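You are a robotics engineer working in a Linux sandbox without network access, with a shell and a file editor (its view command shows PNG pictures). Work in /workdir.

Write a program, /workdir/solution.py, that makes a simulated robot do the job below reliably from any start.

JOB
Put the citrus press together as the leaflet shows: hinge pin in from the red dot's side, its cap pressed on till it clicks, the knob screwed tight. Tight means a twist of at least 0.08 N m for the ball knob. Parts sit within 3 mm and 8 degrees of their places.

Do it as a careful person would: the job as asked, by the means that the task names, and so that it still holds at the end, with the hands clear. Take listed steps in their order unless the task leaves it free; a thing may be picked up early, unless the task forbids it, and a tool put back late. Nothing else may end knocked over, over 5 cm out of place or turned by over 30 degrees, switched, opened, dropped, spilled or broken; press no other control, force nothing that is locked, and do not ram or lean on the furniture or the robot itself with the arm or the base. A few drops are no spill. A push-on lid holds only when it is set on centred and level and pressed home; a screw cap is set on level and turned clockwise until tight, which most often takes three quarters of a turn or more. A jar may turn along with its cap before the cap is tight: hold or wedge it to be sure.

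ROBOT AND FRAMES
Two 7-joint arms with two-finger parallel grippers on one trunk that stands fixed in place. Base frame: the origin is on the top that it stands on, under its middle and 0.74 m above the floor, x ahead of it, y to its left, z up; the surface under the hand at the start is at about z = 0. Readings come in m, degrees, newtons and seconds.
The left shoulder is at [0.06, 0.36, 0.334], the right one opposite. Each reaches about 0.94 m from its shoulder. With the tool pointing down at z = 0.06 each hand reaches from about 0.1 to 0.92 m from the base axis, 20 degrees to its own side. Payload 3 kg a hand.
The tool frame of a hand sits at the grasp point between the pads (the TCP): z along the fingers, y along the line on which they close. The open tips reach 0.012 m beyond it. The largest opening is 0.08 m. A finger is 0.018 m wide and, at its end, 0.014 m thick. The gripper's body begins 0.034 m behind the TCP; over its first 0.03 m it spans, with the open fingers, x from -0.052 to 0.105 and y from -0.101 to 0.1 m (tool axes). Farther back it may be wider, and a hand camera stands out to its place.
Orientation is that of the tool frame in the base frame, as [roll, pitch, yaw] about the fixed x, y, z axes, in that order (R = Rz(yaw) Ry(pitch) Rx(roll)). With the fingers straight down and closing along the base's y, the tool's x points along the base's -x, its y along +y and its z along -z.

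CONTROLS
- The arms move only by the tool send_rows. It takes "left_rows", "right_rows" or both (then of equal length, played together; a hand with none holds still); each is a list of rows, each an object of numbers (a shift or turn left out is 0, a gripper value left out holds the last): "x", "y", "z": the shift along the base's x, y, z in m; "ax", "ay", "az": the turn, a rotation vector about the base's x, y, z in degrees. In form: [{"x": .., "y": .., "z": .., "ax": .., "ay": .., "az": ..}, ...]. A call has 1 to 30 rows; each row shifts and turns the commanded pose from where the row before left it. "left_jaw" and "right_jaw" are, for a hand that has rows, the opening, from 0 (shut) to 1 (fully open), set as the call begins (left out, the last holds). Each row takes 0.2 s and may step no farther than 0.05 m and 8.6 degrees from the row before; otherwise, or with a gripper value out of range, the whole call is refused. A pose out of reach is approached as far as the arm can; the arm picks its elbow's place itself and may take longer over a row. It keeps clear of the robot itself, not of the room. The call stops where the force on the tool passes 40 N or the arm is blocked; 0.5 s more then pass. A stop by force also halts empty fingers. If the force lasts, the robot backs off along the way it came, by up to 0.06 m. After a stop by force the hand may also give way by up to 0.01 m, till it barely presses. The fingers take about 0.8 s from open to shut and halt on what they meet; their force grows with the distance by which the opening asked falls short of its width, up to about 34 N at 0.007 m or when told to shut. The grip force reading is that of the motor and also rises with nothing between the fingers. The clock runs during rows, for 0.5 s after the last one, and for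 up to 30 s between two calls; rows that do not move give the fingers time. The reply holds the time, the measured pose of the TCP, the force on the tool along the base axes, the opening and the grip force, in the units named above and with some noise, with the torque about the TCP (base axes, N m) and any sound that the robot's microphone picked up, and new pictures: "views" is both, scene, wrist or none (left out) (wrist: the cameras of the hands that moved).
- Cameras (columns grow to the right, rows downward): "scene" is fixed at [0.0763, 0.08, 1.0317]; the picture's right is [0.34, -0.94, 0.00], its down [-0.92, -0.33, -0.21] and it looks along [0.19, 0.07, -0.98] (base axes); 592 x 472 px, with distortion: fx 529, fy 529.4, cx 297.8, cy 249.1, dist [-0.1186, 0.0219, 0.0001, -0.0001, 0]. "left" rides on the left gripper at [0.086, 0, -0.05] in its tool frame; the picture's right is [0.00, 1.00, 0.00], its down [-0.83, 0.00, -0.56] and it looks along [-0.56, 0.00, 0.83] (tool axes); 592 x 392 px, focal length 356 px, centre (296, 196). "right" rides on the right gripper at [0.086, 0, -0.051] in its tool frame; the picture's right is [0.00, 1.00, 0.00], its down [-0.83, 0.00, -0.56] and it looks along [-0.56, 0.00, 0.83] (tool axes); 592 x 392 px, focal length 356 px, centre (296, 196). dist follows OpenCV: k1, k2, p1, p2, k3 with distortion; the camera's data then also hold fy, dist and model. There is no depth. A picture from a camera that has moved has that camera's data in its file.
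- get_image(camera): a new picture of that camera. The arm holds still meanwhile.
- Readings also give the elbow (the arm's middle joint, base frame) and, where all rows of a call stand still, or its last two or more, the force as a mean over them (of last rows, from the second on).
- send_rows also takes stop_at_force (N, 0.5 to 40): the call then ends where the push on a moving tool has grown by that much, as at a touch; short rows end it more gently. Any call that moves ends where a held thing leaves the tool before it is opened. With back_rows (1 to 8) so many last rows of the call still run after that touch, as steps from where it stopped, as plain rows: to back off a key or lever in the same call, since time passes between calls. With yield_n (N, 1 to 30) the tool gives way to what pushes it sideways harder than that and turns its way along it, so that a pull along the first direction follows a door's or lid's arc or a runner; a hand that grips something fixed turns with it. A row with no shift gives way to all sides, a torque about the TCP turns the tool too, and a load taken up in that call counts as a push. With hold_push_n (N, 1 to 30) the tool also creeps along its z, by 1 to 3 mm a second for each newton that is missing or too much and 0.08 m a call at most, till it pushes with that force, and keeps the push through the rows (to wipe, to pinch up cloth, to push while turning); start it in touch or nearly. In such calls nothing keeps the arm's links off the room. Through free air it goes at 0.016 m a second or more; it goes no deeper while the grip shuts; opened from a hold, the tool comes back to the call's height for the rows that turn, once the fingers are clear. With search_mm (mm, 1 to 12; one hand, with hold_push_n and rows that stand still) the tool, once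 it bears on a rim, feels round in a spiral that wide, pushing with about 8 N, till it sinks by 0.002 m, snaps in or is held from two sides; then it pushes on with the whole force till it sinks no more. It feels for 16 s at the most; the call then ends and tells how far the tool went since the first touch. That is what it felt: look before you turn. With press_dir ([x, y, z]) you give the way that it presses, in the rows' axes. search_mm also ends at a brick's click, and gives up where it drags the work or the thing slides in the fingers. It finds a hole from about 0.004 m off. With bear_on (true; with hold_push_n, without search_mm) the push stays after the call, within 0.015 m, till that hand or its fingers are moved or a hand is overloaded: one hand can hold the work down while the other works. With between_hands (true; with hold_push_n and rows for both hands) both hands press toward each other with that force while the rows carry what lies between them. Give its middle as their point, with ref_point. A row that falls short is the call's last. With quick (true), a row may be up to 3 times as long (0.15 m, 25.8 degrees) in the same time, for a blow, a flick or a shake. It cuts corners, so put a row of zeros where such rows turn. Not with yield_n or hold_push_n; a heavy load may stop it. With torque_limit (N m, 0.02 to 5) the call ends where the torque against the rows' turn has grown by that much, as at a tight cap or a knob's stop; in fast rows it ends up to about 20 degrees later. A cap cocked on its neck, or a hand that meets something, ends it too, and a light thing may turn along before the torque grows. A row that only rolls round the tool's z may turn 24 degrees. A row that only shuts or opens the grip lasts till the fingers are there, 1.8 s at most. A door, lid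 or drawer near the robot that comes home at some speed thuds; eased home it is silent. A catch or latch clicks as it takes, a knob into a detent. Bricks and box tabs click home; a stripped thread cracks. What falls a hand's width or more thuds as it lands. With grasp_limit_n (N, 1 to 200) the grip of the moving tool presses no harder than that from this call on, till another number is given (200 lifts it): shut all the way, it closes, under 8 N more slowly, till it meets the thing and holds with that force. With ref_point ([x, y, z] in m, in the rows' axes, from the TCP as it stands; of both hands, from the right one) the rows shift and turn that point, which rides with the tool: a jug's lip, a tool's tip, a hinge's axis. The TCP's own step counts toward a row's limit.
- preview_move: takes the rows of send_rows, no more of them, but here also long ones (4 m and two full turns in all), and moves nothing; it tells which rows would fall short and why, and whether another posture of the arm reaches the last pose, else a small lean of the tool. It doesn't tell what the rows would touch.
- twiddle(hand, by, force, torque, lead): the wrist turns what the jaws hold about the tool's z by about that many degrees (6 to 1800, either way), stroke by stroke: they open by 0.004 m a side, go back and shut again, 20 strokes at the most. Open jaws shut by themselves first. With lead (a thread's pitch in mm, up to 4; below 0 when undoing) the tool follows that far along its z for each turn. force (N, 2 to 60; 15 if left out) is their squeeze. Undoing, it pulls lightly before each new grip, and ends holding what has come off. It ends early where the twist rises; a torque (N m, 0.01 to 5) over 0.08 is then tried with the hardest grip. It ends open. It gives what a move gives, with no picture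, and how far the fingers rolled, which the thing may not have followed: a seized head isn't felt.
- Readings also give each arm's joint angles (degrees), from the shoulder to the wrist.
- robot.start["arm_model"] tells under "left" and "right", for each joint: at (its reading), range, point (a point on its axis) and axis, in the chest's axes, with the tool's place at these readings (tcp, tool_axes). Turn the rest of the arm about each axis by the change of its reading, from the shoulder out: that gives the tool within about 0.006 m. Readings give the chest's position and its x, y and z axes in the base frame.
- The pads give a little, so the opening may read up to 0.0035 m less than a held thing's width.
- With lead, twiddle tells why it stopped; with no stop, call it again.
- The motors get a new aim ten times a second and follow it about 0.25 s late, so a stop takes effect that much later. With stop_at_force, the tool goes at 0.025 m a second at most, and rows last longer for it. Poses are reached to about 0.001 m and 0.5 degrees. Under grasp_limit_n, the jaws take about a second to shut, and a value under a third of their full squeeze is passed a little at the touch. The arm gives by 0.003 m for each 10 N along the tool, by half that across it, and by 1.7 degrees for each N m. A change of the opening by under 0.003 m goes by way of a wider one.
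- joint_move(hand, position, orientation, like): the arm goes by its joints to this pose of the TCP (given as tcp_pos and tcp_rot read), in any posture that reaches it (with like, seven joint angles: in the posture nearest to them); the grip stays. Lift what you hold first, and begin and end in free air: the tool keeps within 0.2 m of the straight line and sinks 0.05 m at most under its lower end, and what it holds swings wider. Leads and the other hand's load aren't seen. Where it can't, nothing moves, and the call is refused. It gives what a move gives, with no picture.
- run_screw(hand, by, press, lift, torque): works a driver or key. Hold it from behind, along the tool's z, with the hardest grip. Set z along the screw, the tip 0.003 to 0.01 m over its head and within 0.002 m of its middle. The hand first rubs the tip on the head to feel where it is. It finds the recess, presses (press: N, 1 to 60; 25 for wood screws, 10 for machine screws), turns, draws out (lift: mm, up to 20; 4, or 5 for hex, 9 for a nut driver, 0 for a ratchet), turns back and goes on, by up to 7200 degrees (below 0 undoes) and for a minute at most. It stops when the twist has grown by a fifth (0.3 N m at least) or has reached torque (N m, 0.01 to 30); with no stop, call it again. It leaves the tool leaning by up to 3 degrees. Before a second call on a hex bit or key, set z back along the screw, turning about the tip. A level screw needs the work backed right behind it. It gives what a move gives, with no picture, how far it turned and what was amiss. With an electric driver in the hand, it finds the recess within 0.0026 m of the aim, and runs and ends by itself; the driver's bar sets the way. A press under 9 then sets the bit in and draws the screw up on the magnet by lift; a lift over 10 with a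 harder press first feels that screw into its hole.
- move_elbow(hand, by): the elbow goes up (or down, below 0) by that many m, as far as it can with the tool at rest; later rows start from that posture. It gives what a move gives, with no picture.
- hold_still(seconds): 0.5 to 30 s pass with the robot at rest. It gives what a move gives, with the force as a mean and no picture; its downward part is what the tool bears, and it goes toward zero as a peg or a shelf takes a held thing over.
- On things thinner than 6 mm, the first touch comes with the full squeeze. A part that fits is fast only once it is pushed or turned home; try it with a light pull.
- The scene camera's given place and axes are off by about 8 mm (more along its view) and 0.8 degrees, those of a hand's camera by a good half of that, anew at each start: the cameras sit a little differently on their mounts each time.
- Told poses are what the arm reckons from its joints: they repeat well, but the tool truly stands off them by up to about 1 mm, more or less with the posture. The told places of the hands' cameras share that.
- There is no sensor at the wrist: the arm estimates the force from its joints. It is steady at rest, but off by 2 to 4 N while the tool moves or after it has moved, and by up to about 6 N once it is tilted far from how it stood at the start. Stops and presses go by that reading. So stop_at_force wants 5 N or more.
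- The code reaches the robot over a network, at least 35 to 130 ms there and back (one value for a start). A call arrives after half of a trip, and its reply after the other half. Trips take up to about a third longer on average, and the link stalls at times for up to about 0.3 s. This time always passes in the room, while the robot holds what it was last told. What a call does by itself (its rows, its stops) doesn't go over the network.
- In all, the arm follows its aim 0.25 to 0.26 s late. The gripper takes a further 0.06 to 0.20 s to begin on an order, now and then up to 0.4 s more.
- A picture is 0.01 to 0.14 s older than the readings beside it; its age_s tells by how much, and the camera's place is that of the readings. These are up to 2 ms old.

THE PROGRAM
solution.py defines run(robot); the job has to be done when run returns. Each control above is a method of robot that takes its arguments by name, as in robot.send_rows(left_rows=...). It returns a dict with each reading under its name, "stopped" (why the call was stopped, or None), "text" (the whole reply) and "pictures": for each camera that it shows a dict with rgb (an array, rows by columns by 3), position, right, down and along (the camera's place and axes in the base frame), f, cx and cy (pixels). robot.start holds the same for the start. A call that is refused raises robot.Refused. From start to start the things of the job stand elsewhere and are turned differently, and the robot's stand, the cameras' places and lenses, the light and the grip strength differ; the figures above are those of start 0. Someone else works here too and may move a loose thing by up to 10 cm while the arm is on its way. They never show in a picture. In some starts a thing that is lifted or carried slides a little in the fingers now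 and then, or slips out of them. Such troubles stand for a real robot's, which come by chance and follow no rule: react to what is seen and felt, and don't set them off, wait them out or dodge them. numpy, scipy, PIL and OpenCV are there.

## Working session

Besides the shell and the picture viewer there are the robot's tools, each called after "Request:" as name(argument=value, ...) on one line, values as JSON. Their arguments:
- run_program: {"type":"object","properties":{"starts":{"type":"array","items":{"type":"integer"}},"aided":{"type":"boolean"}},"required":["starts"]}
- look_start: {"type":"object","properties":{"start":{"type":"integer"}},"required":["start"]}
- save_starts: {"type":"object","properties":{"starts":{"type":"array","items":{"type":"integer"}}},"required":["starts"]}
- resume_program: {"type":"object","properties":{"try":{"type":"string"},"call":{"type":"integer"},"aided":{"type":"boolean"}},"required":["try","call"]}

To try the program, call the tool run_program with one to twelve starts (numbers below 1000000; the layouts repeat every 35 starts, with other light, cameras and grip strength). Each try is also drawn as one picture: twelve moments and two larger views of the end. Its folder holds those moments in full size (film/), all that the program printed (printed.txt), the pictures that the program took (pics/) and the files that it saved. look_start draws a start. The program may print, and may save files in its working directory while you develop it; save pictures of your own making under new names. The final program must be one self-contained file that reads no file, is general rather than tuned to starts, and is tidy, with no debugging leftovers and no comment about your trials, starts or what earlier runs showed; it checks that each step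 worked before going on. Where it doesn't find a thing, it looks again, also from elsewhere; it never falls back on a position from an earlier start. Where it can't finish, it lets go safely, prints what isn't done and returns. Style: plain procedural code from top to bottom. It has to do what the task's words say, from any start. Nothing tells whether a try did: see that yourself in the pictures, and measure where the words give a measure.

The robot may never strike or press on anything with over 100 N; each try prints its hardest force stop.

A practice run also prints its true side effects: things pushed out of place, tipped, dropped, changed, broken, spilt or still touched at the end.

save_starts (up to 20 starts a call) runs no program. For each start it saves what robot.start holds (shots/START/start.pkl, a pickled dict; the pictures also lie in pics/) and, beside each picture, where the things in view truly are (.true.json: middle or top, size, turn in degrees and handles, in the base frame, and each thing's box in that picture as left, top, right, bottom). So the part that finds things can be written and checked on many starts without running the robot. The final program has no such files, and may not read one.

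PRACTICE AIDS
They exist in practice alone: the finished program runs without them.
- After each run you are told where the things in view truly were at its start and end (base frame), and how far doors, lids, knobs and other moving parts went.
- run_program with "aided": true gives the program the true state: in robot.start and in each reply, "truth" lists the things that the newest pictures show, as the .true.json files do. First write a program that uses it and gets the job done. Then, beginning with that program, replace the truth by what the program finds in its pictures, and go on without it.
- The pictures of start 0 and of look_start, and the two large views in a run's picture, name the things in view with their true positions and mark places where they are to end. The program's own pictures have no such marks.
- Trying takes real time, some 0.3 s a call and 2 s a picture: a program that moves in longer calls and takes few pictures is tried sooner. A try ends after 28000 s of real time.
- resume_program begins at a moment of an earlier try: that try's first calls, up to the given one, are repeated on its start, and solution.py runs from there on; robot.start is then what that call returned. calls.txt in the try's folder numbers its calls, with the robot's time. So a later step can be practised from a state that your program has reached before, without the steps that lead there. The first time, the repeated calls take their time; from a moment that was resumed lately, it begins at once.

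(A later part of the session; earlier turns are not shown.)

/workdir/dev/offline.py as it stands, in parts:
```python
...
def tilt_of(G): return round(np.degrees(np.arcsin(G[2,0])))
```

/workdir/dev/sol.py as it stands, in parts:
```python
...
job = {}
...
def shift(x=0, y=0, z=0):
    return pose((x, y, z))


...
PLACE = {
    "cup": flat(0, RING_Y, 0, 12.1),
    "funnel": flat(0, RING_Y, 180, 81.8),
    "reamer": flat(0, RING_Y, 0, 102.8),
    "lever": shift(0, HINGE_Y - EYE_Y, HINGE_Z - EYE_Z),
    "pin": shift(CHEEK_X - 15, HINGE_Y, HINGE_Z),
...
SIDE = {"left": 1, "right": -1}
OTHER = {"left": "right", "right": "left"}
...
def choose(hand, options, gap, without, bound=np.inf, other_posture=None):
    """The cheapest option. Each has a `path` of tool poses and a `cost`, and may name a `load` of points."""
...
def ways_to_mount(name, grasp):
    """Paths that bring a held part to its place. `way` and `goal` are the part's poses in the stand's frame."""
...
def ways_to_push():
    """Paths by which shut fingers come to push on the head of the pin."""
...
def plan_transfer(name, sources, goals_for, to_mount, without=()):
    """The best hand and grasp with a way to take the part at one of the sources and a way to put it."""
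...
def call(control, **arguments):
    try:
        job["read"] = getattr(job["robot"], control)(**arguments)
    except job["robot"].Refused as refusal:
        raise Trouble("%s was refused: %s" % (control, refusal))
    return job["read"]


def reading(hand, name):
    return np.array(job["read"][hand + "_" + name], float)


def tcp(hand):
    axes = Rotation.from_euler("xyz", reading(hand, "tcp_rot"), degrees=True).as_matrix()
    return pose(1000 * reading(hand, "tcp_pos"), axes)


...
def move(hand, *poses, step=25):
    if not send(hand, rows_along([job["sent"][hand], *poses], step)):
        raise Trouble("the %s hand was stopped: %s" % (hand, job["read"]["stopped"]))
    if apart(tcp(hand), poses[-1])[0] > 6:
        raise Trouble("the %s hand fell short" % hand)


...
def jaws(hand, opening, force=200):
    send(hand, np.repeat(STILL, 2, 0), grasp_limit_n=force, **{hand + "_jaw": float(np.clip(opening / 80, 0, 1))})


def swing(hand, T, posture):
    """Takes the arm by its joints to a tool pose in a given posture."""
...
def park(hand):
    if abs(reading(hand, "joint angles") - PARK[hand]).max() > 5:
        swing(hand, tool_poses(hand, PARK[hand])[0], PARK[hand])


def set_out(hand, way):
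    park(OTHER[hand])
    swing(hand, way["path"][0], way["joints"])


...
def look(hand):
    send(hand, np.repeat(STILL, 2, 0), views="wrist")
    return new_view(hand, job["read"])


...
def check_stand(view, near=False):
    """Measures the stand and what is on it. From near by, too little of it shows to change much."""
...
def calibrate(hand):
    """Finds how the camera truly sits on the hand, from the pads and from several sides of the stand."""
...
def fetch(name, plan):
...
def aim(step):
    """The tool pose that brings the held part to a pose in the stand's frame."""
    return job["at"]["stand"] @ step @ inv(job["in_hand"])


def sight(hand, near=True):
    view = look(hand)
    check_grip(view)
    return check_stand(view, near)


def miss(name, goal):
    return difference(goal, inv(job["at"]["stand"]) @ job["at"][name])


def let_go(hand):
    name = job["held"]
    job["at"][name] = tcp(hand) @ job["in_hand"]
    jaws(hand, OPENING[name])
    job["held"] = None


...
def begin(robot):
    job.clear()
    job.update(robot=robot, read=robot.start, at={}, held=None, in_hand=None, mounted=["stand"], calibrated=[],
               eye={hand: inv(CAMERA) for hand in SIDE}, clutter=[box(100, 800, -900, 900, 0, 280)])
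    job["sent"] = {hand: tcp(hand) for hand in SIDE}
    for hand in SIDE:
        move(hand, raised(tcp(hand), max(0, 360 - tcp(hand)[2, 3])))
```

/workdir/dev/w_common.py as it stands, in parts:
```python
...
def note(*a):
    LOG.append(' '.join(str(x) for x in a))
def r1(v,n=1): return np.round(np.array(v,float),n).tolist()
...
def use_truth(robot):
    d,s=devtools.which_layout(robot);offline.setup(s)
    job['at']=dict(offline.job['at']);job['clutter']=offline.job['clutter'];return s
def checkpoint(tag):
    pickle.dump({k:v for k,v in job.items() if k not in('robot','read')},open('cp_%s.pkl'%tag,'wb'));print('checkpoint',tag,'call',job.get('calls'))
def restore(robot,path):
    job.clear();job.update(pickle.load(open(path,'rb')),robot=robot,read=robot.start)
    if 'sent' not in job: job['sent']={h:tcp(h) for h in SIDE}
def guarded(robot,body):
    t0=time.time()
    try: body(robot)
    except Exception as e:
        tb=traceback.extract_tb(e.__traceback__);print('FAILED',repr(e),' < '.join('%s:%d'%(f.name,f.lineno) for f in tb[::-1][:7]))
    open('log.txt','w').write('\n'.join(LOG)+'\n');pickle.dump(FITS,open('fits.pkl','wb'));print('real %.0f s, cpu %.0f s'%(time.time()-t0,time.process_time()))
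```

```bash
cd /workdir/dev && cat src/f_move.py src/g_fit.py
```

```text
# ---------------------------------------------------------------- moving

STILL = np.zeros((1, 6))


def call(control, **arguments):
    try:
        job["read"] = getattr(job["robot"], control)(**arguments)
    except job["robot"].Refused as refusal:
        raise Trouble("%s was refused: %s" % (control, refusal))
    return job["read"]


def reading(hand, name):
    return np.array(job["read"][hand + "_" + name], float)


def tcp(hand):
    axes = Rotation.from_euler("xyz", reading(hand, "tcp_rot"), degrees=True).as_matrix()
    return pose(1000 * reading(hand, "tcp_pos"), axes)


def gap(hand):
    return 1000 * reading(hand, "finger_gap")


def rows_along(poses, step=25):
    """Rows through the poses, rounded so that the rounding does not add up."""
    marks = [np.zeros(6)]
    for A, B in zip(poses, poses[1:]):
        leg, (length, angle) = np.concatenate(difference(A, B)), apart(A, B)
        count = int(max(length / step, angle / 7)) + 1
        marks += [marks[-1] + leg * (i + 1) / count for i in range(count)]
    return np.diff(np.round(marks, 1), axis=0)


def expect(hand, T):
    """Notes where the hand was sent. The arm scatters round its aim, so a reading corrects that only in part."""
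    length, angle = apart(T, tcp(hand))
    job["sent"][hand] = between(T, tcp(hand), 0.3) if length < 1.6 and angle < 1 else tcp(hand)


def send(hand, rows, **options):
    """Plays rows and tells whether they ran to their end."""
    for first in range(0, len(rows), 30):
        part, T = rows[first:first + 30], job["sent"][hand]
        named = [dict(zip(("x", "y", "z", "ax", "ay", "az"), row.tolist())) for row in part / [1e3, 1e3, 1e3, 1, 1, 1]]
        call("send_rows", **{hand + "_rows": named}, **options)
        for row in part:
            T = pose(T[:3, 3] + row[:3], spin(*row[3:])[:3, :3] @ T[:3, :3])
        if job["read"]["stopped"]:
            job["sent"][hand] = tcp(hand)
            return False
        if part.any():
            expect(hand, T)
    return True


def move(hand, *poses, step=25):
    if not send(hand, rows_along([job["sent"][hand], *poses], step)):
        raise Trouble("the %s hand was stopped: %s" % (hand, job["read"]["stopped"]))
    if apart(tcp(hand), poses[-1])[0] > 6:
        raise Trouble("the %s hand fell short" % hand)


def feel(hand, *poses, force=6, step=4):
    """Moves slowly till something pushes back, and tells whether it got there."""
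    return send(hand, rows_along([job["sent"][hand], *poses], step), stop_at_force=force)


def jaws(hand, opening, force=200):
    send(hand, np.repeat(STILL, 2, 0), grasp_limit_n=force, **{hand + "_jaw": float(np.clip(opening / 80, 0, 1))})


def swing(hand, T, posture):
    """Takes the arm by its joints to a tool pose in a given posture."""
    points = hand_points(gap(hand))[::2]
    if job["held"]:
        points = np.vstack([points, apply(job["in_hand"], cloud(HULL[job["held"]], 12))])
    other = OTHER[hand]
    solids = obstacles([job["held"]]) + arm_hull(other, reading(other, "joint angles"))
    last = reading(hand, "joint angles")
    for via in route(hand, last, posture, points, solids):
        hops = int(abs((via - last) / [50, 35, 50, 40, 70, 60, 150]).max()) + 1
        for joints in np.linspace(last, via, hops + 1)[1:]:
            goal = T if np.allclose(joints, posture) else tool_poses(hand, joints)[0]
            orientation = Rotation.from_matrix(goal[:3, :3]).as_euler("xyz", degrees=True)
            call("joint_move", hand=hand, position=(goal[:3, 3] / 1000).tolist(), orientation=orientation.tolist(),
                 like=joints.tolist())
            expect(hand, goal)
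            if job["read"]["stopped"]:
                raise Trouble("the %s arm was stopped: %s" % (hand, job["read"]["stopped"]))
        last = via


def visit(hand, poses):
    """Takes the hand to whichever of the poses suits the arm best."""
    options = [dict(cost=cost, path=[T]) for T, cost in poses]
    best = choose(hand, options, 80, [job["held"]])
    if best:
        swing(hand, best["path"][0], best["joints"])
    return best is not None


def park(hand):
    if abs(reading(hand, "joint angles") - PARK[hand]).max() > 5:
        swing(hand, tool_poses(hand, PARK[hand])[0], PARK[hand])


def set_out(hand, way):
    park(OTHER[hand])
    swing(hand, way["path"][0], way["joints"])

# ---------------------------------------------------------------- fitting the shapes to pictures
# A thing in a view is a mesh with a chain: poses and names of unknown nudges that lead from the camera to it.

def nudge(x):
    return shift(*x[:3]) @ spin(*x[3:])


def resolve(chain, state):
    T, frames = np.eye(4), {}
    for link in chain:
        if isinstance(link, str):
            frames[link] = T
            link = nudge(state[link]) if link in state else np.eye(4)
        T = T @ link
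    return T, frames


def new_view(hand, reply):
    picture = reply["pictures"][hand]
    rgb = np.asarray(picture["rgb"], np.float32)
    soft = cv2.GaussianBlur(rgb, (0, 0), 0.7)
    red, green, blue = cv2.split(soft)
    return dict(hand=hand, tool=tcp(hand), gap=gap(hand), rgb=rgb, f=picture["f"], size=np.array(rgb.shape[1::-1]),
                centre=np.array([picture["cx"], picture["cy"]]) - 0.5,
                layers=cv2.merge([soft.mean(2), 1.5 * (red - green), 1.2 * (green - blue)]))


def look(hand):
    send(hand, np.repeat(STILL, 2, 0), views="wrist")
    return new_view(hand, job["read"])


def project(view, points):
    return points[..., :2] / np.maximum(points[..., 2:], 1) * view["f"] + view["centre"]


def sample(image, pixels):
    x, y = pixels.astype(np.float32).reshape(len(pixels), -1, 2).transpose(2, 0, 1)
    values = cv2.remap(image, x, y, cv2.INTER_LINEAR, borderMode=cv2.BORDER_REPLICATE)
    return values.reshape(pixels.shape[:-1] + image.shape[2:])


def facing(shape, T):
    return ((inv(T)[:3, 3] - shape["points"][shape["faces"][:, 0]]) * shape["normals"]).sum(1) > 0


def hidden(view, points, scene):
    pixels, covered = project(view, points), np.zeros(len(points), bool)
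    for shape, T in scene:
        corners = apply(T, shape["points"])
        spots = project(view, corners)
        near = np.flatnonzero((pixels > spots.min(0)).all(1) & (pixels < spots.max(0)).all(1) & ~covered)
        if not len(near):
            continue
        faces = shape["faces"][facing(shape, T)]
        M = np.concatenate([spots[faces], np.ones((len(faces), 3, 1))], 2)
        good = (corners[faces, 2] > 8).all(1) & (abs(np.linalg.det(M)) > 0.05)
        faces, M = faces[good], np.linalg.inv(M[good])
        shares = [np.column_stack([pixels[near], np.ones(len(near))]) @ M[:, :, k].T for k in range(3)]
        i, j = np.nonzero((shares[0] > 0) & (shares[1] > 0) & (shares[2] > 0))
        depth = 1 / sum(shares[k][i, j] / corners[faces[j, k], 2] for k in range(3))
        covered[near[i[depth < points[near[i], 2] - 0.8]]] = True
    return covered


def outline(view, shape, T, others=(), step=3.5):
    """Points, in the camera's frame, on the edges of a shape that show, and the edges' normals in the picture."""
    a, b = facing(shape, T)[shape["sides"].T]
    ends = apply(T, shape["points"])[shape["edges"][(a != b) | (a & shape["crease"])]]
    ends = ends[(ends[:, :, 2] > 20).all(1)]
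    run = project(view, ends[:, 1]) - project(view, ends[:, 0])
    length = np.linalg.norm(run, axis=1) + 1e-9
    marks = np.arange(step / 2, length.sum(), step)
    edge = np.searchsorted(np.cumsum(length), marks)
    share = ((np.cumsum(length)[edge] - marks) / length[edge])[:, None]
    points = ends[edge, 0] * share + ends[edge, 1] * (1 - share)
    pixels = project(view, points)
    keep = np.flatnonzero((pixels > 4).all(1) & (pixels < view["size"] - 5).all(1))
    keep = keep[~hidden(view, points[keep], [(shape, T), *others])]
    return points[keep], (run[edge, ::-1] * [1, -1] / length[edge, None])[keep]


def find_edges(view, pixels, normals, width):
    """How far along its normal the nearest clear edge lies from each pixel, and how clear that edge is."""
    offsets = np.arange(-np.ceil(2.5 * width) - 1.5, np.ceil(2.5 * width) + 1.6, 0.5)
    lines = pixels[:, None] + offsets[:, None] * normals[:, None]
    along = (normals[:, ::-1] * [1, -1])[:, None]
    profile = np.mean([sample(view["layers"], lines + k * along) for k in (-2, -1, 0, 1, 2)], 0)
    slope = np.linalg.norm(profile[:, 3:] - profile[:, :-3], axis=2) / 1.5 / (profile[:, :, :1].mean(1) + 25)
    offsets, inner = offsets[1:-4] + 0.75, slope[:, 1:-1]
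    score = (inner >= slope[:, :-2]) * (inner > slope[:, 2:]) * inner / (inner + 0.08)
    best = (score * np.exp(-0.5 * (offsets / width) ** 2)).argmax(1)
    a, b, c = [slope[np.arange(len(best)), best + k] for k in range(3)]
    found = offsets[best] + 0.25 * np.clip((a - c) / np.minimum(a - 2 * b + c, -1e-9), -1, 1)
    return found, score.any(1) * b ** 2 / (b ** 2 + 0.05 ** 2)


def scene_of(view, state):
    """The shapes of a view in the camera's frame, with the frames of their nudges."""
    return [(MESH[name], *resolve(chain, state)) for name, chain in view["things"]]


def edges_of(view, state, name):
    """For each thing of that name in the view: its outline, and the frames of its nudges."""
    scene = scene_of(view, state)
    for i, (shape, T, frames) in enumerate(scene):
        if view["things"][i][0] == name:
            others = [other[:2] for k, other in enumerate(scene) if k != i
                      and {name, view["things"][k][0]} != {"pad", "finger"} and view["things"][k][0] != "pad"]
            points, normals = outline(view, shape, T, others)
            if len(points) > 4:
                yield points, normals, frames


def fit(views, names, spread, reach=4, state=None):
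    """Finds the nudges that lay the named things' outlines on the pictures' edges.

    `spread` tells how large each nudge is likely to be, `reach` how many pixels off the outlines may lie at first.
    Gives the nudges and the share of each outline that was seen.
    """
    keys = list(spread)
    state = {key: np.array((state or {}).get(key, np.zeros(6)), float) for key in keys}
    stiffness = 1 / np.maximum(np.concatenate([spread[key] for key in keys]), 1e-3) ** 2
    for width in [*np.geomspace(reach, 1, 2 + int(2.6 * np.log(reach))), 1]:
        slopes, misses, weights, owners = [np.zeros((0, 6 * len(keys)))], [[]], [[]], []
        for view in views:
            for name in names:
                for points, normals, frames in edges_of(view, state, name):
                    miss, weight = find_edges(view, project(view, points), normals, width)
                    pull = np.column_stack([normals, -(normals * points[:, :2]).sum(1) / points[:, 2]])
                    pull *= view["f"] / points[:, 2:]
                    slope = np.zeros((len(points), len(keys), 6))
                    for key, F in frames.items():
                        if key in spread:
                            twist = np.radians(np.cross(points - F[:3, 3] - F[:3, :3] @ state[key][:3], pull))
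                            slope[:, keys.index(key)] = np.hstack([pull @ F[:3, :3], twist @ F[:3, :3]])
                    slopes.append(slope.reshape(len(points), -1))
                    misses.append(miss)
                    weights.append(weight)
                    owners += [name] * len(points)
        J, miss, weight = np.vstack(slopes), np.concatenate(misses), np.concatenate(weights)
        x, change = np.concatenate([state[key] for key in keys]), np.zeros(J.shape[1])
        for _ in range(4):
            trust = weight / (1 + ((miss - J @ change) / (0.7 * width)) ** 2) ** 2 / (2 * width) ** 2
            change = np.linalg.solve((J.T * trust) @ J + np.diag(stiffness), J.T @ (trust * miss) - stiffness * x)
        state = dict(zip(keys, (x + change).reshape(-1, 6)))
    seen = weight * (abs(miss - J @ change) < 1.2)
    return state, {name: seen[np.array(owners) == name].sum() / max(owners.count(name), 20) for name in names}


def edge_maps(view):
    """How clear an edge there is near each pixel, for eight directions of its normal."""
    if "edge_maps" not in view:
        light = cv2.blur(view["layers"][:, :, 0], (7, 7)) + 25
        dx, dy = [cv2.Sobel(view["layers"], cv2.CV_32F, *order) / 8 for order in ((1, 0), (0, 1))]
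        maps = []
        for angle in np.arange(8) * np.pi / 8:
            across, along = [np.linalg.norm(dx * float(np.cos(a)) + dy * float(np.sin(a)), axis=2) / light
                             for a in (angle, angle + np.pi / 2)]
            clear = np.maximum(across - along, 0) ** 2
            clear = cv2.dilate(clear / (clear + 0.05 ** 2), np.ones((2, 2), np.uint8), anchor=(0, 0))
            maps.append(cv2.GaussianBlur(clear, (0, 0), 0.8))
        view["edge_maps"] = np.pad(np.array(maps), ((0, 0), (1, 1), (1, 1)))
    return view["edge_maps"]


def edge_score(view, pixels, normals):
    direction = np.round(np.arctan2(normals[..., 1], normals[..., 0]) * 8 / np.pi).astype(int) % 8
    x, y = np.moveaxis(np.clip(pixels.astype(int) + 1, 0, view["size"] + 1), -1, 0)
    return edge_maps(view)[direction, y, x].mean(-1)


def sweep(view, name, key, reach, turns, step):
    """The nudge under which a thing's outline meets most edges, from a grid of shifts and a list of turns."""
    axes = [np.arange(-(r // step), r // step + 1) * step for r in reach]
    shifts = np.stack(np.meshgrid(*axes), -1).reshape(-1, 3)
    best, top = np.zeros(6), -1
    for turn in turns:
        for points, normals, frames in edges_of(view, {key: np.array([0, 0, 0, *turn])}, name):
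            every = len(points) // 250 + 1
            moved = points[::every] + (shifts @ frames[key][:3, :3].T)[:, None]
            score = edge_score(view, project(view, moved), normals[::every]) * min(1, len(points) / 30)
            score *= 1 - 0.1 * np.linalg.norm(shifts, axis=1) / max(reach)
            if score.max() > top:
                best, top = np.array([*shifts[score.argmax()], *turn]), score.max()
    return {key: best}
```

```bash
cd /workdir/dev && cat src/h_see.py src/i_find.py src/j_steps.py src/z_run.py; for f in build.py w_common.py w_steps.py w_pin.py w_cap.py offline.py t_all.py; do echo "#### $f"; cat $f; done
```

```text
# ---------------------------------------------------------------- measuring where things are

# How far a thing may lie from where it is thought to be: x, y, z and the turns about them, in its own frame.
ON_TABLE = {"stand": (5, 5, 0, 0, 0, 4), "cup": (5, 5, 0, 0, 0, 0), "funnel": (5, 5, 0, 0, 0, 8),
            "reamer": (5, 5, 0, 0, 0, 0), "lever": (5, 5, 0, 1, 1, 4), "pin": (5, 5, 0.3, 0, 0.5, 8),
            "cap": (5, 5, 0.3, 0, 0, 8), "knob": (5, 5, 0, 0, 0, 0), "rest": (5, 5, 0, 0, 0, 4)}
PLAY = {"cup": (2, 2, 0, 0, 0, 0), "funnel": (0.7, 0.7, 0.2, 0.3, 0.3, 3), "reamer": (0.8, 0.8, 0.2, 0.3, 0.3, 0),
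        "lever": (1, 1.5, 0.7, 1, 0.7, 1), "pin": (3, 0.1, 0.1, 0, 0.3, 0.3), "cap": (3, 0.2, 0.2, 0, 1, 1),
        "knob": (1, 1, 3, 1, 1, 0)}
STAND_NEAR = (0.6, 0.6, 0, 0, 0, 0.3)
IN_FINGERS = (2, 0.3, 2, 0.7, 4, 1)
ARM_ERROR = (0.7, 0.7, 0.7, 0.1, 0.1, 0.1)
CAMERA_ERROR = (3, 3, 3, 0.5, 0.5, 0.5)


def upright(T, z=0):
    return flat(T[0, 3], T[1, 3], yaw_of(T), z)


def furnish(view, slack="slack"):
    """Puts the fingers and all known things into a view."""
    eye = ["lens", job["eye"][view["hand"]]]
    room, stand, things = eye + [slack, inv(view["tool"])], job["at"].get("stand"), []
    for side in (0, 180):
        things += [(name, eye + [spin(z=side) @ shift(y=view["gap"] / 2)]) for name in ("finger", "pad")]
    for name, T in job["at"].items():
        if name == job["held"]:
            things.append((name, eye + [name, job["in_hand"]]))
        elif name in job["mounted"][1:]:
            things.append((name, room + [upright(stand), "stand", inv(stand) @ T, name]))
        else:
            things.append((name, room + [upright(T) if name == "stand" else T, name]))
    view["things"] = things
    return view


def adopt(view, state, names):
    """Takes over the fitted poses of the named things; what is mounted goes along with the stand."""
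    for name, chain in view["things"]:
        if name in names or "stand" in names and name in job["mounted"]:
            T = inv(job["eye"][view["hand"]]) @ resolve(chain, state)[0]
            if name == job["held"]:
                job["in_hand"] = T
            job["at"][name] = view["tool"] @ T


def about_z(angles):
    return [(0, 0, angle) for angle in angles]


def locate(view, name, reach=14):
    """Measures a thing that stands near its known place, and tells how well it showed."""
    names = job["mounted"] if name == "stand" else [name]
    furnish(view)
    turns = about_z([0] if name in ROUND else [-6, -3, 0, 3, 6])
    state = sweep(view, name, name, (reach, reach, 0), turns, 1.0)
    spread = {name: np.array(ON_TABLE[name]) * 3, "slack": ARM_ERROR}
    state, seen = fit([view], [name], spread, 3, state)
    if seen[name] > 0.3:
        adopt(view, state, [name])
    return seen[name]


def check_grip(view):
    """Measures how the held part sits in the fingers. A large slide is believed only if it fits clearly better."""
    name = job["held"]
    state, seen = fit([furnish(view)], [name], {name: np.array(IN_FINGERS) / 5})
    start = sweep(view, name, name, (7, 0, 7), [(0, turn, 0) for turn in range(-15, 16, 3)], 0.7)
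    slid, seen_slid = fit([view], [name], {name: IN_FINGERS}, state=start)
    if seen_slid[name] > seen[name] + 0.08:
        state, seen = slid, seen_slid
    adopt(view, state, [name])
    return seen[name]


def check_stand(view, near=False):
    """Measures the stand and what is on it. From near by, too little of it shows to change much."""
    names = job["mounted"]
    spread = {"slack": ARM_ERROR, "stand": STAND_NEAR if near else ON_TABLE["stand"]}
    spread.update({name: PLAY[name] for name in names[1:]})
    state, seen = fit([furnish(view)], names, spread, 7)
    if not near and seen["stand"] < 0.6:
        start = sweep(view, "stand", "stand", (12, 12, 0), about_z(np.arange(-6, 7, 1.5)), 1)
        moved, seen_moved = fit([view], names, spread, state=start)
        if seen_moved["stand"] > seen["stand"] + 0.08:
            state, seen = moved, seen_moved
    adopt(view, state, names)
    return seen


def calibrate(hand):
    """Finds how the camera truly sits on the hand, from the pads and from several sides of the stand."""
    views, middle = [], apply(job["at"]["stand"], MIDDLE["stand"])
    park(OTHER[hand])
    jaws(hand, 80)
    for side in (90, 180, 270):
        poses = [(looking_at(tool((0, 0, 0), side + turn, tilt), middle, 250, 195), abs(turn) / 30 + abs(tilt - 15) / 30)
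                 for turn in (-40, -20, 0, 20, 40) for tilt in (-15, 0, 15, 30, 45)]
        if visit(hand, poses):
            views.append(look(hand))
    state, spread = {}, {"lens": CAMERA_ERROR, "stand": ON_TABLE["stand"]}
    for i, view in enumerate(views):
        furnish(view, "slack %d" % i)
        spread["slack %d" % i] = ARM_ERROR
    state, seen = fit(views, ["stand", "pad"], spread, 9)
    if seen["stand"] < 0.3:
        raise Trouble("the stand is not where it was")
    job["eye"][hand] = nudge(state["lens"]) @ job["eye"][hand]
    job["at"]["stand"] = job["at"]["stand"] @ nudge(state["stand"])
    job["calibrated"].append(hand)

# ---------------------------------------------------------------- finding things on the table

def look_down(hand, x, y, height):
    poses = [(looking_at(tool((0, 0, 0), heading, 34), (x, y, 0), height, 0), abs(heading - 180) / 20)
             for heading in range(90, 271, 15)]
    return [look(hand)] if visit(hand, poses) else []


def overview():
    park("right")
    views = look_down("left", 310, 200, 500) + look_down("left", 310, 520, 500)
    park("left")
    return views + look_down("right", 310, -120, 500)

# ---------------------------------------------------------------- taking and putting

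class Lost(Trouble):
    """A thing is not where it was last seen."""


def fetch(name, plan):
    hand, take = plan["hand"], plan["take"]
    if hand not in job["calibrated"]:
        calibrate(hand)
    jaws(hand, OPENING[name])
    set_out(hand, take)
    for _ in range(4):
        before = job["at"][name]
        if locate(look(hand), name) < 0.3:
            raise Lost(name)
        G = job["at"][name] @ take["turn"] @ plan["grasp"]
        if apart(tcp(hand), raised(G, 55))[0] < 3:
            break
        move(hand, raised(G, 55))
    move(hand, raised(G, 20))
    if not feel(hand, G, force=7):
        raise Trouble("the fingers met something over the %s" % name)
    job["in_hand"] = inv(tcp(hand)) @ job["at"][name] @ take["turn"]
    job["in_hand"][1, 3] = 0
    jaws(hand, 0)
    if abs(gap(hand) + 1.5 - WIDTH[name]) > 4:
        raise Trouble("the fingers missed the %s" % name)
    job["held"] = name
    move(hand, raised(G, 10), step=5)
    move(hand, raised(G, 55))
    check_grip(look(hand))


def aim(step):
    """The tool pose that brings the held part to a pose in the stand's frame."""
    return job["at"]["stand"] @ step @ inv(job["in_hand"])


def sight(hand, near=True):
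    view = look(hand)
    check_grip(view)
    return check_stand(view, near)


def miss(name, goal):
    return difference(goal, inv(job["at"]["stand"]) @ job["at"][name])


def let_go(hand):
    name = job["held"]
    job["at"][name] = tcp(hand) @ job["in_hand"]
    jaws(hand, OPENING[name])
    job["held"] = None


def mount_cup(hand, put):
    high, low, inside, _ = put["way"]
    move(hand, aim(high))
    sight(hand)
    move(hand, aim(low))
    sight(hand)
    if not feel(hand, aim(inside), aim(shift(z=3) @ put["goal"]), aim(put["goal"]), force=7):
        print("cup stopped")
    sight(hand)
    print("cup", np.round(miss("cup", put["goal"]), 1).tolist())
    let_go(hand)
    job["mounted"].append("cup")
    move(hand, aim(shift(*(low - inside)[:3, 3]) @ put["goal"]), aim(high))
    check_stand(look(hand))


def mount_from_above(hand, put):
    name = job["held"]
    high, near, _ = put["way"]
    move(hand, aim(high))
    sight(hand)
    move(hand, aim(shift(z=5) @ near))
    sight(hand)
    if not feel(hand, aim(put["goal"]), force=6, step=2):
        print(name, "stopped")
    sight(hand)
    print(name, np.round(miss(name, put["goal"]), 1).tolist())
    let_go(hand)
    job["mounted"].append(name)
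    move(hand, raised(tcp(hand), 55))
    check_stand(look(hand))
    print(name, np.round(miss(name, put["goal"]), 1).tolist())

def begin(robot):
    job.clear()
    job.update(robot=robot, read=robot.start, at={}, held=None, in_hand=None, mounted=["stand"], calibrated=[],
               eye={hand: inv(CAMERA) for hand in SIDE}, clutter=[box(100, 800, -900, 900, 0, 280)])
    job["sent"] = {hand: tcp(hand) for hand in SIDE}
    for hand in SIDE:
        move(hand, raised(tcp(hand), max(0, 360 - tcp(hand)[2, 3])))
#### build.py
import glob,sys
src='\n'.join(open(f).read().rstrip('\n')+'\n' for f in sorted(glob.glob('/workdir/dev/src/*.py')))
open('/workdir/dev/sol.py','w').write(src)
if len(sys.argv)>1:
    extra='' if sys.argv[1]=='final' else '\n\n'+open('/workdir/dev/w_common.py').read()+open('/workdir/dev/'+sys.argv[1]).read()
    open('/workdir/solution.py','w').write(src+extra)
#### w_common.py
import sys; sys.path.insert(0,'/workdir/dev')
import devtools,offline,pickle,time,traceback
LOG=[];FITS=[]
def note(*a):
    LOG.append(' '.join(str(x) for x in a))
def r1(v,n=1): return np.round(np.array(v,float),n).tolist()
_call=call
def call(control,**a):
    hand=a.get('hand') or ('left' if 'left_rows' in a else 'right')
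    short={k:(v if 'rows' not in k else '%d rows sum %s'%(len(v),r1(np.array([list(r.values()) for r in v]).sum(0)*[1e3,1e3,1e3,1,1,1]))) for k,v in a.items() if k not in('hand','orientation','position')}
    if 'like' in short: short['like']=r1(short['like'],0)
    who='/'.join(f.name for f in traceback.extract_stack()[-5:-1] if f.name not in('send','run','<module>'))
    try: r=_call(control,**a)
    except Trouble as e:
        note('REFUSED',who,hand,short,'from',r1(reading(hand,'joint angles'),0));raise
    job['calls']=job.get('calls',0)+1
    extra=[l for l in r['text'].split('\n') if any(w in l.lower() for w in('sound','heard','click','thud','crack','stopp','short','felt','twid','roll'))]
    note('#%d %.0fs'%(job['calls'],r['t']),who,hand[0],short,'->',r1(tcp(hand)[:3,3]),'gap',r1(gap(hand)),'F',r1(reading(hand,'ft_force')),*(['J',r1(reading(hand,'joint angles'),0)] if control=='joint_move' else []),r['stopped'] or '',*extra)
    return r
_fit=fit
def fit(views,names,spread,reach=4,state=None):
    widths=reach;r=_fit(views,names,spread,widths,state)
    note('   FIT%d'%len(FITS),traceback.extract_stack()[-2].name,{k:r1(v,2) for k,v in r[0].items() if not k.startswith('slack ') and abs(v).max()>.005},{k:round(float(v),2) for k,v in r[1].items()})
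    FITS.append(([devtools.slim(v) for v in views],names,spread,widths,state,r));return r
def use_truth(robot):
    d,s=devtools.which_layout(robot);offline.setup(s)
    job['at']=dict(offline.job['at']);job['clutter']=offline.job['clutter'];return s
def checkpoint(tag):
    pickle.dump({k:v for k,v in job.items() if k not in('robot','read')},open('cp_%s.pkl'%tag,'wb'));print('checkpoint',tag,'call',job.get('calls'))
def restore(robot,path):
    job.clear();job.update(pickle.load(open(path,'rb')),robot=robot,read=robot.start)
    if 'sent' not in job: job['sent']={h:tcp(h) for h in SIDE}
def guarded(robot,body):
    t0=time.time()
    try: body(robot)
    except Exception as e:
        tb=traceback.extract_tb(e.__traceback__);print('FAILED',repr(e),' < '.join('%s:%d'%(f.name,f.lineno) for f in tb[::-1][:7]))
    open('log.txt','w').write('\n'.join(LOG)+'\n');pickle.dump(FITS,open('fits.pkl','wb'));print('real %.0f s, cpu %.0f s'%(time.time()-t0,time.process_time()))
#### w_steps.py
def body(robot):
    begin(robot);use_truth(robot)
    for name in ('cup','funnel','reamer','lever'):
        plan=plan_transfer(name,[job['at'][name]],lambda g:ways_to_mount(name,g),True)
        note('PLAN',name,plan['hand'],offline.tilt_of(plan['grasp']),plan['cost'])
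        fetch(name,plan);checkpoint(name+'_held')
        set_out(plan['hand'],plan['put'])
        (mount_cup if name=='cup' else mount_from_above)(plan['hand'],plan['put']);checkpoint(name+'_done')
def run(robot): guarded(robot,body)
#### w_pin.py
def transfer(name):
    plan=plan_transfer(name,[job['at'][name]],lambda g:ways_to_mount(name,g),True)
    note('PLAN',name,plan['hand'],offline.tilt_of(plan['grasp']),plan['cost'])
    fetch(name,plan);hand,put=plan['hand'],plan['put']
    set_out(hand,put);sight(hand,False);job['plan']=plan
    return hand,put['way'],put['goal']
def report(tag,hand,name,goal):
    S=job['at']['stand'];sight(hand);print(tag,r1(miss(name,goal),1),'F',r1(reading(hand,'ft_force')@S[:3,:3]),'stand moved',r1(difference(S,job['at']['stand'])[0]@S[:3,:3]),*(['pin',r1(miss('pin',PLACE['pin'])[0])] if name=='cap' else []))
def body(robot):
    restore(robot,'/workdir/runs/014_start12/cp_lever_done.pkl')
    for n in job['mounted'][1:]: job['at'][n]=job['at']['stand']@PLACE[n]
    for h in SIDE: job['eye'][h]=shift(0,.7,0)@job['eye'][h]
    hand,way,goal=transfer('pin')
    move(hand,aim(way[0]),aim(shift(50)@goal));report('out',hand,'pin',goal)
    for d in(30,0):
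        ok=feel(hand,aim(shift(d)@goal),force=5,step=1.5);report((d,ok),hand,'pin',goal)
    let_go(hand);job['mounted'].append('pin');move(hand,shift(z=45)@tcp(hand));move(hand,job['plan']['put']['path'][0]);check_stand(look(hand));print('pin',r1(miss('pin',goal)))
    checkpoint('pin_done')
    hand,way,goal=transfer('cap')
    move(hand,aim(way[0]),aim(shift(-16)@goal));report('out',hand,'cap',goal);checkpoint('cap_near')
    for d in(-10,-8,-6,-4,-2,0,2,4):
        ok=feel(hand,aim(shift(d)@goal),force=5,step=1);report((d,ok),hand,'cap',goal)
        if not ok: break
def run(robot): guarded(robot,body)
#### w_cap.py
def heard(): return [l for l in job['read']['text'].split('\n') if 'heard' in l.lower()]
def body(robot):
    restore(robot,'/workdir/runs/019_start12/cp_pin_done.pkl');name='cap'
    plan=plan_transfer(name,[job['at'][name]],lambda g:ways_to_mount(name,g),True)
    fetch(name,plan);hand,put=plan['hand'],plan['put'];way,goal=put['way'],put['goal'];other=OTHER[hand];S1=job['at']['stand']
    set_out(hand,put);sight(hand,False);job['plan']=plan
    move(hand,aim(way[0]),aim(shift(-16)@goal));sight(hand)
    move(hand,aim(shift(-1)@goal),step=2);sight(hand);print(r1(miss(name,goal)),'J',r1(reading(hand,'joint angles')-put['last_joints'],0))
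    S=job['at']['stand'];u=S[:3,0];push=put['push'];path=[S@inv(S1)@T for T in push['path']]
    jaws(other,0);swing(other,push['path'][0],push['joints']);checkpoint('pusher')
    move(other,path[1]);move(other,shift(*u*7)@path[2],step=3);T=aim(goal)
    for k in range(16):
        b=np.clip((T[:3,3]-tcp(hand)[:3,3])@u-.3,-1,1.5);rows=lambda d:[dict(zip('xyz',(u*d/2e3).tolist()))]*2
        call('send_rows',**{hand+'_rows':rows(b),other+'_rows':rows(-1.2)})
        print(k,'cap %.1f pin %.1f'%((tcp(hand)-T)[:3,3]@u,(tcp(other)-path[2])[:3,3]@u),'F',r1(reading(hand,'ft_force')@u),r1(reading(other,'ft_force')@u),heard(),job['read']['stopped'] or '')
        if heard() or abs(reading(other,'ft_force')@u)>30: break
    print(job['read']['text'][-400:]);print(list(job['read']))
    job['sent']={h:tcp(h) for h in SIDE}
    look(hand);move(other,path[1],path[0]);park(other)
    let_go(hand);print(heard());job['mounted'].append('cap');move(hand,aim(way[0]));move(hand,put['path'][0]);print(check_stand(look(hand)),r1(miss('cap',goal)),r1(miss('pin',PLACE['pin'])))
    checkpoint('cap_done')
def run(robot): guarded(robot,body)
#### offline.py
from sol import *
import layouts
NAME={'green press stand':'stand','juice cup':'cup','juice funnel':'funnel','reamer cone':'reamer','press lever':'lever','hinge pin':'pin','pin cap':'cap','ball knob':'knob','pin rest':'rest','citrus press leaflet':'leaflet'}
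def from_truth(things):
    at={};T={NAME[t['name']]:t for t in things if t['name'] in NAME}
    for n,t in T.items():
        x,y,z=np.array(t['centre'])*1e3;yaw=t['yaw']
        if n=='funnel': at[n]=flat(x,y,yaw)@shift(-13)
        elif n=='pin': at[n]=flat(x,y,yaw-11,z)
        elif n=='cap': at[n]=flat(x,y,yaw-157,z)
        elif n=='leaflet': at[n]=flat(x,y,yaw+90)@shift(-96.5)
        else: at[n]=flat(x,y,yaw)
    if 'rest' not in at and 'pin' in at: at['rest']=at['pin']@shift(-17.6,0,-20)
    return at
def setup(s):
    job.clear();job['at']=from_truth(layouts.truth(s).values());job['clutter']=[]
    if 'reamer' not in job['at']: job['at']['reamer']=flat(420,280)
    job['mounted']=['stand']
    L=job['at'].pop('leaflet');job['clutter']=leaflet_hull(L)+leaflet_hull(shift(L[0,3],L[1,3]-550))
def tilt_of(G): return round(np.degrees(np.arcsin(G[2,0])))
#### t_all.py
from offline import *
import time,sys
for s in [int(a) for a in sys.argv[1:]] or layouts.STARTS:
    setup(s);out=[];t0=time.time()
    for n in PLACE:
        p=plan_transfer(n,[job['at'][n]],lambda g:ways_to_mount(n,g),True)
        out.append('%s %s'%(n[:3],'%s%3d %3.1f+%3.1f'%(p['hand'][0],tilt_of(p['grasp']),p['take']['cost'],p['put']['cost']) if p else '------------'))
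        job['at'][n]=job['at']['stand']@PLACE[n];job['mounted'].append(n)
    print('%2d'%s,'|'.join(out),'%.0fs'%(time.time()-t0),flush=True)
```

```bash
cd /workdir/dev && cat > w_cap.py <<'EOF'
def heard(): return [l for l in job['read']['text'].split('\n') if 'heard' in l.lower()]
def transfer(name):
    plan=plan_transfer(name,[job['at'][name]],lambda g:ways_to_mount(name,g),True)
    note('PLAN',name,plan['hand'],offline.tilt_of(plan['grasp']),plan['cost'])
    fetch(name,plan);hand,put=plan['hand'],plan['put']
    set_out(hand,put);sight(hand,False);job['plan']=plan
    return hand,put,put['way'],put['goal']
def body(robot):
    begin(robot);use_truth(robot)
    for h in SIDE: calibrate(h)
    checkpoint('calibrated')
    hand,put,way,goal=transfer('pin')
    move(hand,aim(way[0]),aim(shift(50)@goal));sight(hand)
    move(hand,aim(shift(30)@goal),step=2);sight(hand);move(hand,aim(goal),step=3);sight(hand);print('pin',r1(miss('pin',goal)))
    let_go(hand);job['mounted'].append('pin');move(hand,aim(way[0]));move(hand,put['path'][0]);check_stand(look(hand));print('pin',r1(miss('pin',goal)))
    checkpoint('pin_done');name='cap'
    hand,put,way,goal=transfer('cap');other=OTHER[hand]
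    move(hand,aim(way[0]),aim(shift(-16)@goal));sight(hand)
    move(hand,aim(shift(-1)@goal),step=2);sight(hand);print(r1(miss(name,goal)),'J',r1(reading(hand,'joint angles')-put['last_joints'],0))
    checkpoint('cap_on')
    S=job['at']['stand'];u=S[:3,0];push=choose(other,ways_to_push(),0,['cap','pin'],np.inf,reading(hand,'joint angles'));path=push['path']
    jaws(other,0);swing(other,push['path'][0],push['joints']);job['push']=push;checkpoint('pusher')
    move(other,path[1]);move(other,shift(*u*7)@path[2],step=3);T=aim(goal)
    for k in range(16):
        b=np.clip((T[:3,3]-tcp(hand)[:3,3])@u-.3,-1,1.5);rows=lambda d:[dict(zip('xyz',(u*d/2e3).tolist()))]*2
        call('send_rows',**{hand+'_rows':rows(b),other+'_rows':rows(-1.2)})
        print(k,'cap %.1f pin %.1f'%((tcp(hand)-T)[:3,3]@u,(tcp(other)-path[2])[:3,3]@u),'F',r1(reading(hand,'ft_force')@u),r1(reading(other,'ft_force')@u),heard(),job['read']['stopped'] or '')
        if heard() or abs(reading(other,'ft_force')@u)>30: break
    print(job['read']['text'][-400:]);print(list(job['read']))
    job['sent']={h:tcp(h) for h in SIDE}
    look(hand);move(other,path[1],path[0]);park(other)
    let_go(hand);print(heard());job['mounted'].append('cap');move(hand,aim(way[0]));move(hand,put['path'][0]);print(check_stand(look(hand)),r1(miss('cap',goal)),r1(miss('pin',PLACE['pin'])))
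    checkpoint('cap_done')
def run(robot): guarded(robot,body)
EOF
python3 build.py w_cap.py && python3 t_all.py 14 20 22 32
```

```text
14 cup l 60 4.3+3.2|fun r-15 2.2+3.3|rea r  0 0.8+0.3|lev r  0 0.8+0.5|pin l  0 1.7+3.4|cap l 15 2.1+6.0|kno r 15 2.9+0.4 13s
20 cup l 60 1.8+3.2|fun l-15 2.3+3.7|rea r  0 0.6+0.3|lev ------------|pin l  0 1.8+3.3|cap l  0 1.6+7.1|kno r  0 2.3+0.2 13s
22 cup l 60 2.0+3.3|fun l 30 1.8+2.1|rea r 15 1.2+0.8|lev l 30 0.3+3.4|pin l  0 1.6+3.4|cap l 15 1.6+6.3|kno l 45 2.9+0.2 10s
32 cup ------------|fun l 15 3.1+0.9|rea l  0 0.7+0.2|lev ------------|pin r-15 1.9+3.0|cap r 15 1.6+6.1|kno r  0 2.4+0.3 11s
```

Request:
run_program(starts=[32], aided=true)

```text
start 32: the program ran to its end; ended at 142 s after 79 calls; force stops 0; side effects: cp pin is still touched; cp cap is still touched; picture: runs/021_start32/film.png
truly, at the start (base frame, m): green press stand middle [0.362, 0.124, 0.08], turned 84.0 degrees; juice cup middle [0.225, 0.363, 0.031], turned -160.0 degrees; juice funnel middle [0.362, 0.277, 0.016], turned -108.0 degrees; reamer cone middle [0.392, -0.035, 0.018], turned 29.0 degrees; press lever middle [0.153, 0.224, 0.031], turned -65.0 degrees; hinge pin middle [0.273, -0.069, 0.02], turned -91.0 degrees; pin cap middle [0.285, -0.018, 0.02], turned 55.0 degrees; ball knob middle [0.206, 0.036, 0.015], turned -137.0 degrees; citrus press leaflet middle [0.579, 0.107, 0.133], turned -90.0 degrees
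truly, at the end (base frame, m): green press stand middle [0.362, 0.124, 0.08], turned 84.0 degrees; juice cup middle [0.225, 0.363, 0.031], turned -160.0 degrees; juice funnel middle [0.362, 0.277, 0.016], turned -108.0 degrees; reamer cone middle [0.392, -0.035, 0.018], turned 29.0 degrees; press lever middle [0.153, 0.224, 0.031], turned -65.0 degrees; hinge pin middle [0.311, 0.137, 0.149], turned 96.0 degrees; pin cap middle [0.308, 0.102, 0.146], turned 134.0 degrees; ball knob middle [0.206, 0.036, 0.015], turned -137.0 degrees; pin rest middle [0.277, -0.052, 0.01], turned -103.0 degrees; citrus press leaflet middle [0.579, 0.107, 0.133], turned -90.0 degrees
checkpoint calibrated call 27
pin [[0.6, 0.1, -0.6], [0.1, -0.2, -0.0]]
pin [[0.4, 0.1, -0.6], [0.1, -0.2, -0.0]]
checkpoint pin_done call 53
[[-1.2, -0.4, -0.0], [0.1, -0.1, -0.2]] J [-13.0, -1.0, 13.0, -1.0, -6.0, 3.0, 5.0]
checkpoint cap_on call 74
checkpoint pusher call 77
FAILED ValueError('operands could not be broadcast together with shapes (3,) (6,) ') call:1157 < body:1211 < guarded:1182
real 160 s, cpu 15 s
```

```bash
cd /workdir/dev && cat > w_cap2.py <<'EOF'
def heard(): return [l for l in job['read']['text'].split('\n') if 'heard' in l.lower()]
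def body(robot):
    restore(robot,'/workdir/runs/021_start32/cp_pusher.pkl');hand,put=job['plan']['hand'],job['plan']['put'];way,goal=put['way'],put['goal'];other=OTHER[hand]
    S=job['at']['stand'];u=S[:3,0];path=job['push']['path']
    move(other,path[1]);move(other,shift(*u*7)@path[2],step=3);T=aim(goal)
    for k in range(16):
        b=np.clip((T[:3,3]-tcp(hand)[:3,3])@u-.3,-1,1.5);rows=lambda d:[dict(zip(('x','y','z','ax','ay','az'),(u*d/2e3).tolist()+[0,0,0]))]*2
        call('send_rows',**{hand+'_rows':rows(b),other+'_rows':rows(-1.2)})
        print(k,'cap %.1f pin %.1f'%((tcp(hand)-T)[:3,3]@u,(tcp(other)-path[2])[:3,3]@u),'F',r1(reading(hand,'ft_force')@u),r1(reading(other,'ft_force')@u),heard(),job['read']['stopped'] or '')
        if heard() or abs(reading(other,'ft_force')@u)>30: break
    print(job['read']['text'][-400:]);print(list(job['read']))
    job['sent']={h:tcp(h) for h in SIDE}
    look(hand);move(other,path[1],path[0]);park(other)
    let_go(hand);print(heard());job['mounted'].append('cap');move(hand,aim(way[0]));move(hand,put['path'][0]);print(check_stand(look(hand)),r1(miss('cap',goal)),r1(miss('pin',PLACE['pin'])))
    checkpoint('cap_done')
def run(robot): guarded(robot,body)
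EOF
python3 build.py w_cap2.py; tail -5 ../runs/021_start32/log.txt; tail -4 ../runs/021_start32/calls.txt
```

```text
#75 135s guarded/body/jaws l {'left_rows': '2 rows sum [0.0, 0.0, 0.0, 0.0, 0.0, 0.0]', 'grasp_limit_n': 200, 'left_jaw': 0.0} -> [171.2, 883.3, 443.2] gap 0.0 F [-0.1, 0.6, 0.6] 
#76 137s guarded/body/swing l {'like': [-37.0, 7.0, -11.0, 132.0, 33.0, 88.0, 17.0]} -> [388.5, 561.6, 215.4] gap 0.0 F [-1.6, 0.7, -1.1] J [-38.0, 7.0, -10.0, 132.0, 33.0, 88.0, 17.0] 
#77 139s guarded/body/swing l {'like': [2.0, 19.0, -20.0, 156.0, 67.0, 98.0, 33.0]} -> [323.9, 254.0, 148.7] gap 0.0 F [-1.3, -0.1, -1.2] J [2.0, 19.0, -21.0, 156.0, 67.0, 99.0, 33.0] 
#78 140s guarded/body/move l {'left_rows': '3 rows sum [-7.9, -70.6, 0.1, 0.0, 0.0, 0.0]'} -> [314.9, 183.6, 148.7] gap 0.0 F [-0.5, 1.8, -1.7] 
#79 142s guarded/body/move l {'left_rows': '3 rows sum [-0.4, -7.0, 0.0, 0.1, 0.0, -0.1]'} -> [315.6, 176.3, 148.4] gap 0.0 F [-1.2, 2.7, -2.1] 
76 137.2 s joint_move
77 139.1 s joint_move
78 140.3 s send_rows
79 141.5 s send_rows
```

Request:
resume_program(try="021_start32", call=77, aided=true)

```text
start 32: the program ran to its end; ended at 155 s after 15 calls; force stops 0; side effects: cp pin is still touched; picture: runs/022_start32/film.png
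truly, at the start (base frame, m): green press stand middle [0.362, 0.124, 0.08], turned 84.0 degrees; juice cup middle [0.225, 0.363, 0.031], turned -160.0 degrees; juice funnel middle [0.362, 0.277, 0.016], turned -108.0 degrees; reamer cone middle [0.392, -0.035, 0.018], turned 29.0 degrees; press lever middle [0.153, 0.224, 0.031], turned -65.0 degrees; hinge pin middle [0.273, -0.069, 0.02], turned -91.0 degrees; pin cap middle [0.285, -0.018, 0.02], turned 55.0 degrees; ball knob middle [0.206, 0.036, 0.015], turned -137.0 degrees; citrus press leaflet middle [0.579, 0.107, 0.133], turned -90.0 degrees
truly, at the end (base frame, m): green press stand middle [0.362, 0.124, 0.08], turned 84.0 degrees; juice cup middle [0.225, 0.363, 0.031], turned -160.0 degrees; juice funnel middle [0.362, 0.277, 0.016], turned -108.0 degrees; reamer cone middle [0.392, -0.035, 0.018], turned 29.0 degrees; press lever middle [0.153, 0.224, 0.031], turned -65.0 degrees; hinge pin middle [0.31, 0.132, 0.149], turned 173.0 degrees; pin cap middle [0.436, 0.012, 0.007], turned 11.0 degrees; ball knob middle [0.206, 0.036, 0.015], turned -137.0 degrees; pin rest middle [0.277, -0.052, 0.01], turned -103.0 degrees; citrus press leaflet middle [0.579, 0.107, 0.133], turned -90.0 degrees
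0 cap -1.2 pin 6.6 F 0.4 3.1 [] 
1 cap 0.2 pin 4.9 F -0.2 2.4 [] 
2 cap -0.1 pin 3.7 F 0.0 2.6 [] 
3 cap -0.6 pin 2.7 F -0.1 4.2 [] 
4 cap -0.8 pin 2.3 F -1.3 4.4 [] 
5 cap -1.1 pin 1.9 F -2.8 5.8 [] 
6 cap -0.9 pin 1.8 F -6.0 10.7 [] 
7 cap -0.7 pin 1.8 F -8.4 14.1 [] 
8 cap -0.8 pin 1.5 F -8.8 16.7 [] 
9 cap -1.5 pin 1.3 F -9.9 17.5 [] 
10 cap 1.4 pin -0.2 F -7.6 17.1 ['heard: thud'] 
_finger_gap: 0.0046
right_finger_force: 24.9
right_joint angles: [73.4, 8.4, -13.2, 143.3, -30.6, 11.9, -175.4]
right_elbow: [0.114, -0.2452, 0.635]
left joints allow a turn about the tool's z of: [240.0, -80.0]
right joints allow a turn about the tool's z of: [360.0, -40.0]
chest position: [-0.0001, -0.0001, 0.334]
chest axes: [[1.0, 0.0, 0.0001], [0.0, 1.0, 0.0], [-0.0001, 0.0, 1.0]]
heard: thud
['stopped', 'text', 't', 'left_tcp_pos', 'left_tcp_rot', 'left_ft_force', 'left_ft_torque', 'left_finger_gap', 'left_finger_force', 'left_joint angles', 'left_elbow', 'right_tcp_pos', 'right_tcp_rot', 'right_ft_force', 'right_ft_torque', 'right_finger_gap', 'right_finger_force', 'right_joint angles', 'right_elbow', "left joints allow a turn about the tool's z of", "right joints allow a turn about the tool's z of", 'chest position', 'chest axes', 'heard', 'truth', 'pictures']
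FAILED Trouble('the left hand was stopped: stopped in row 4 (right hand): the held thing left the tool; the commanded pose is now the measured one') move:680 < body:1198 < guarded:1182
real 25 s, cpu 1 s
```

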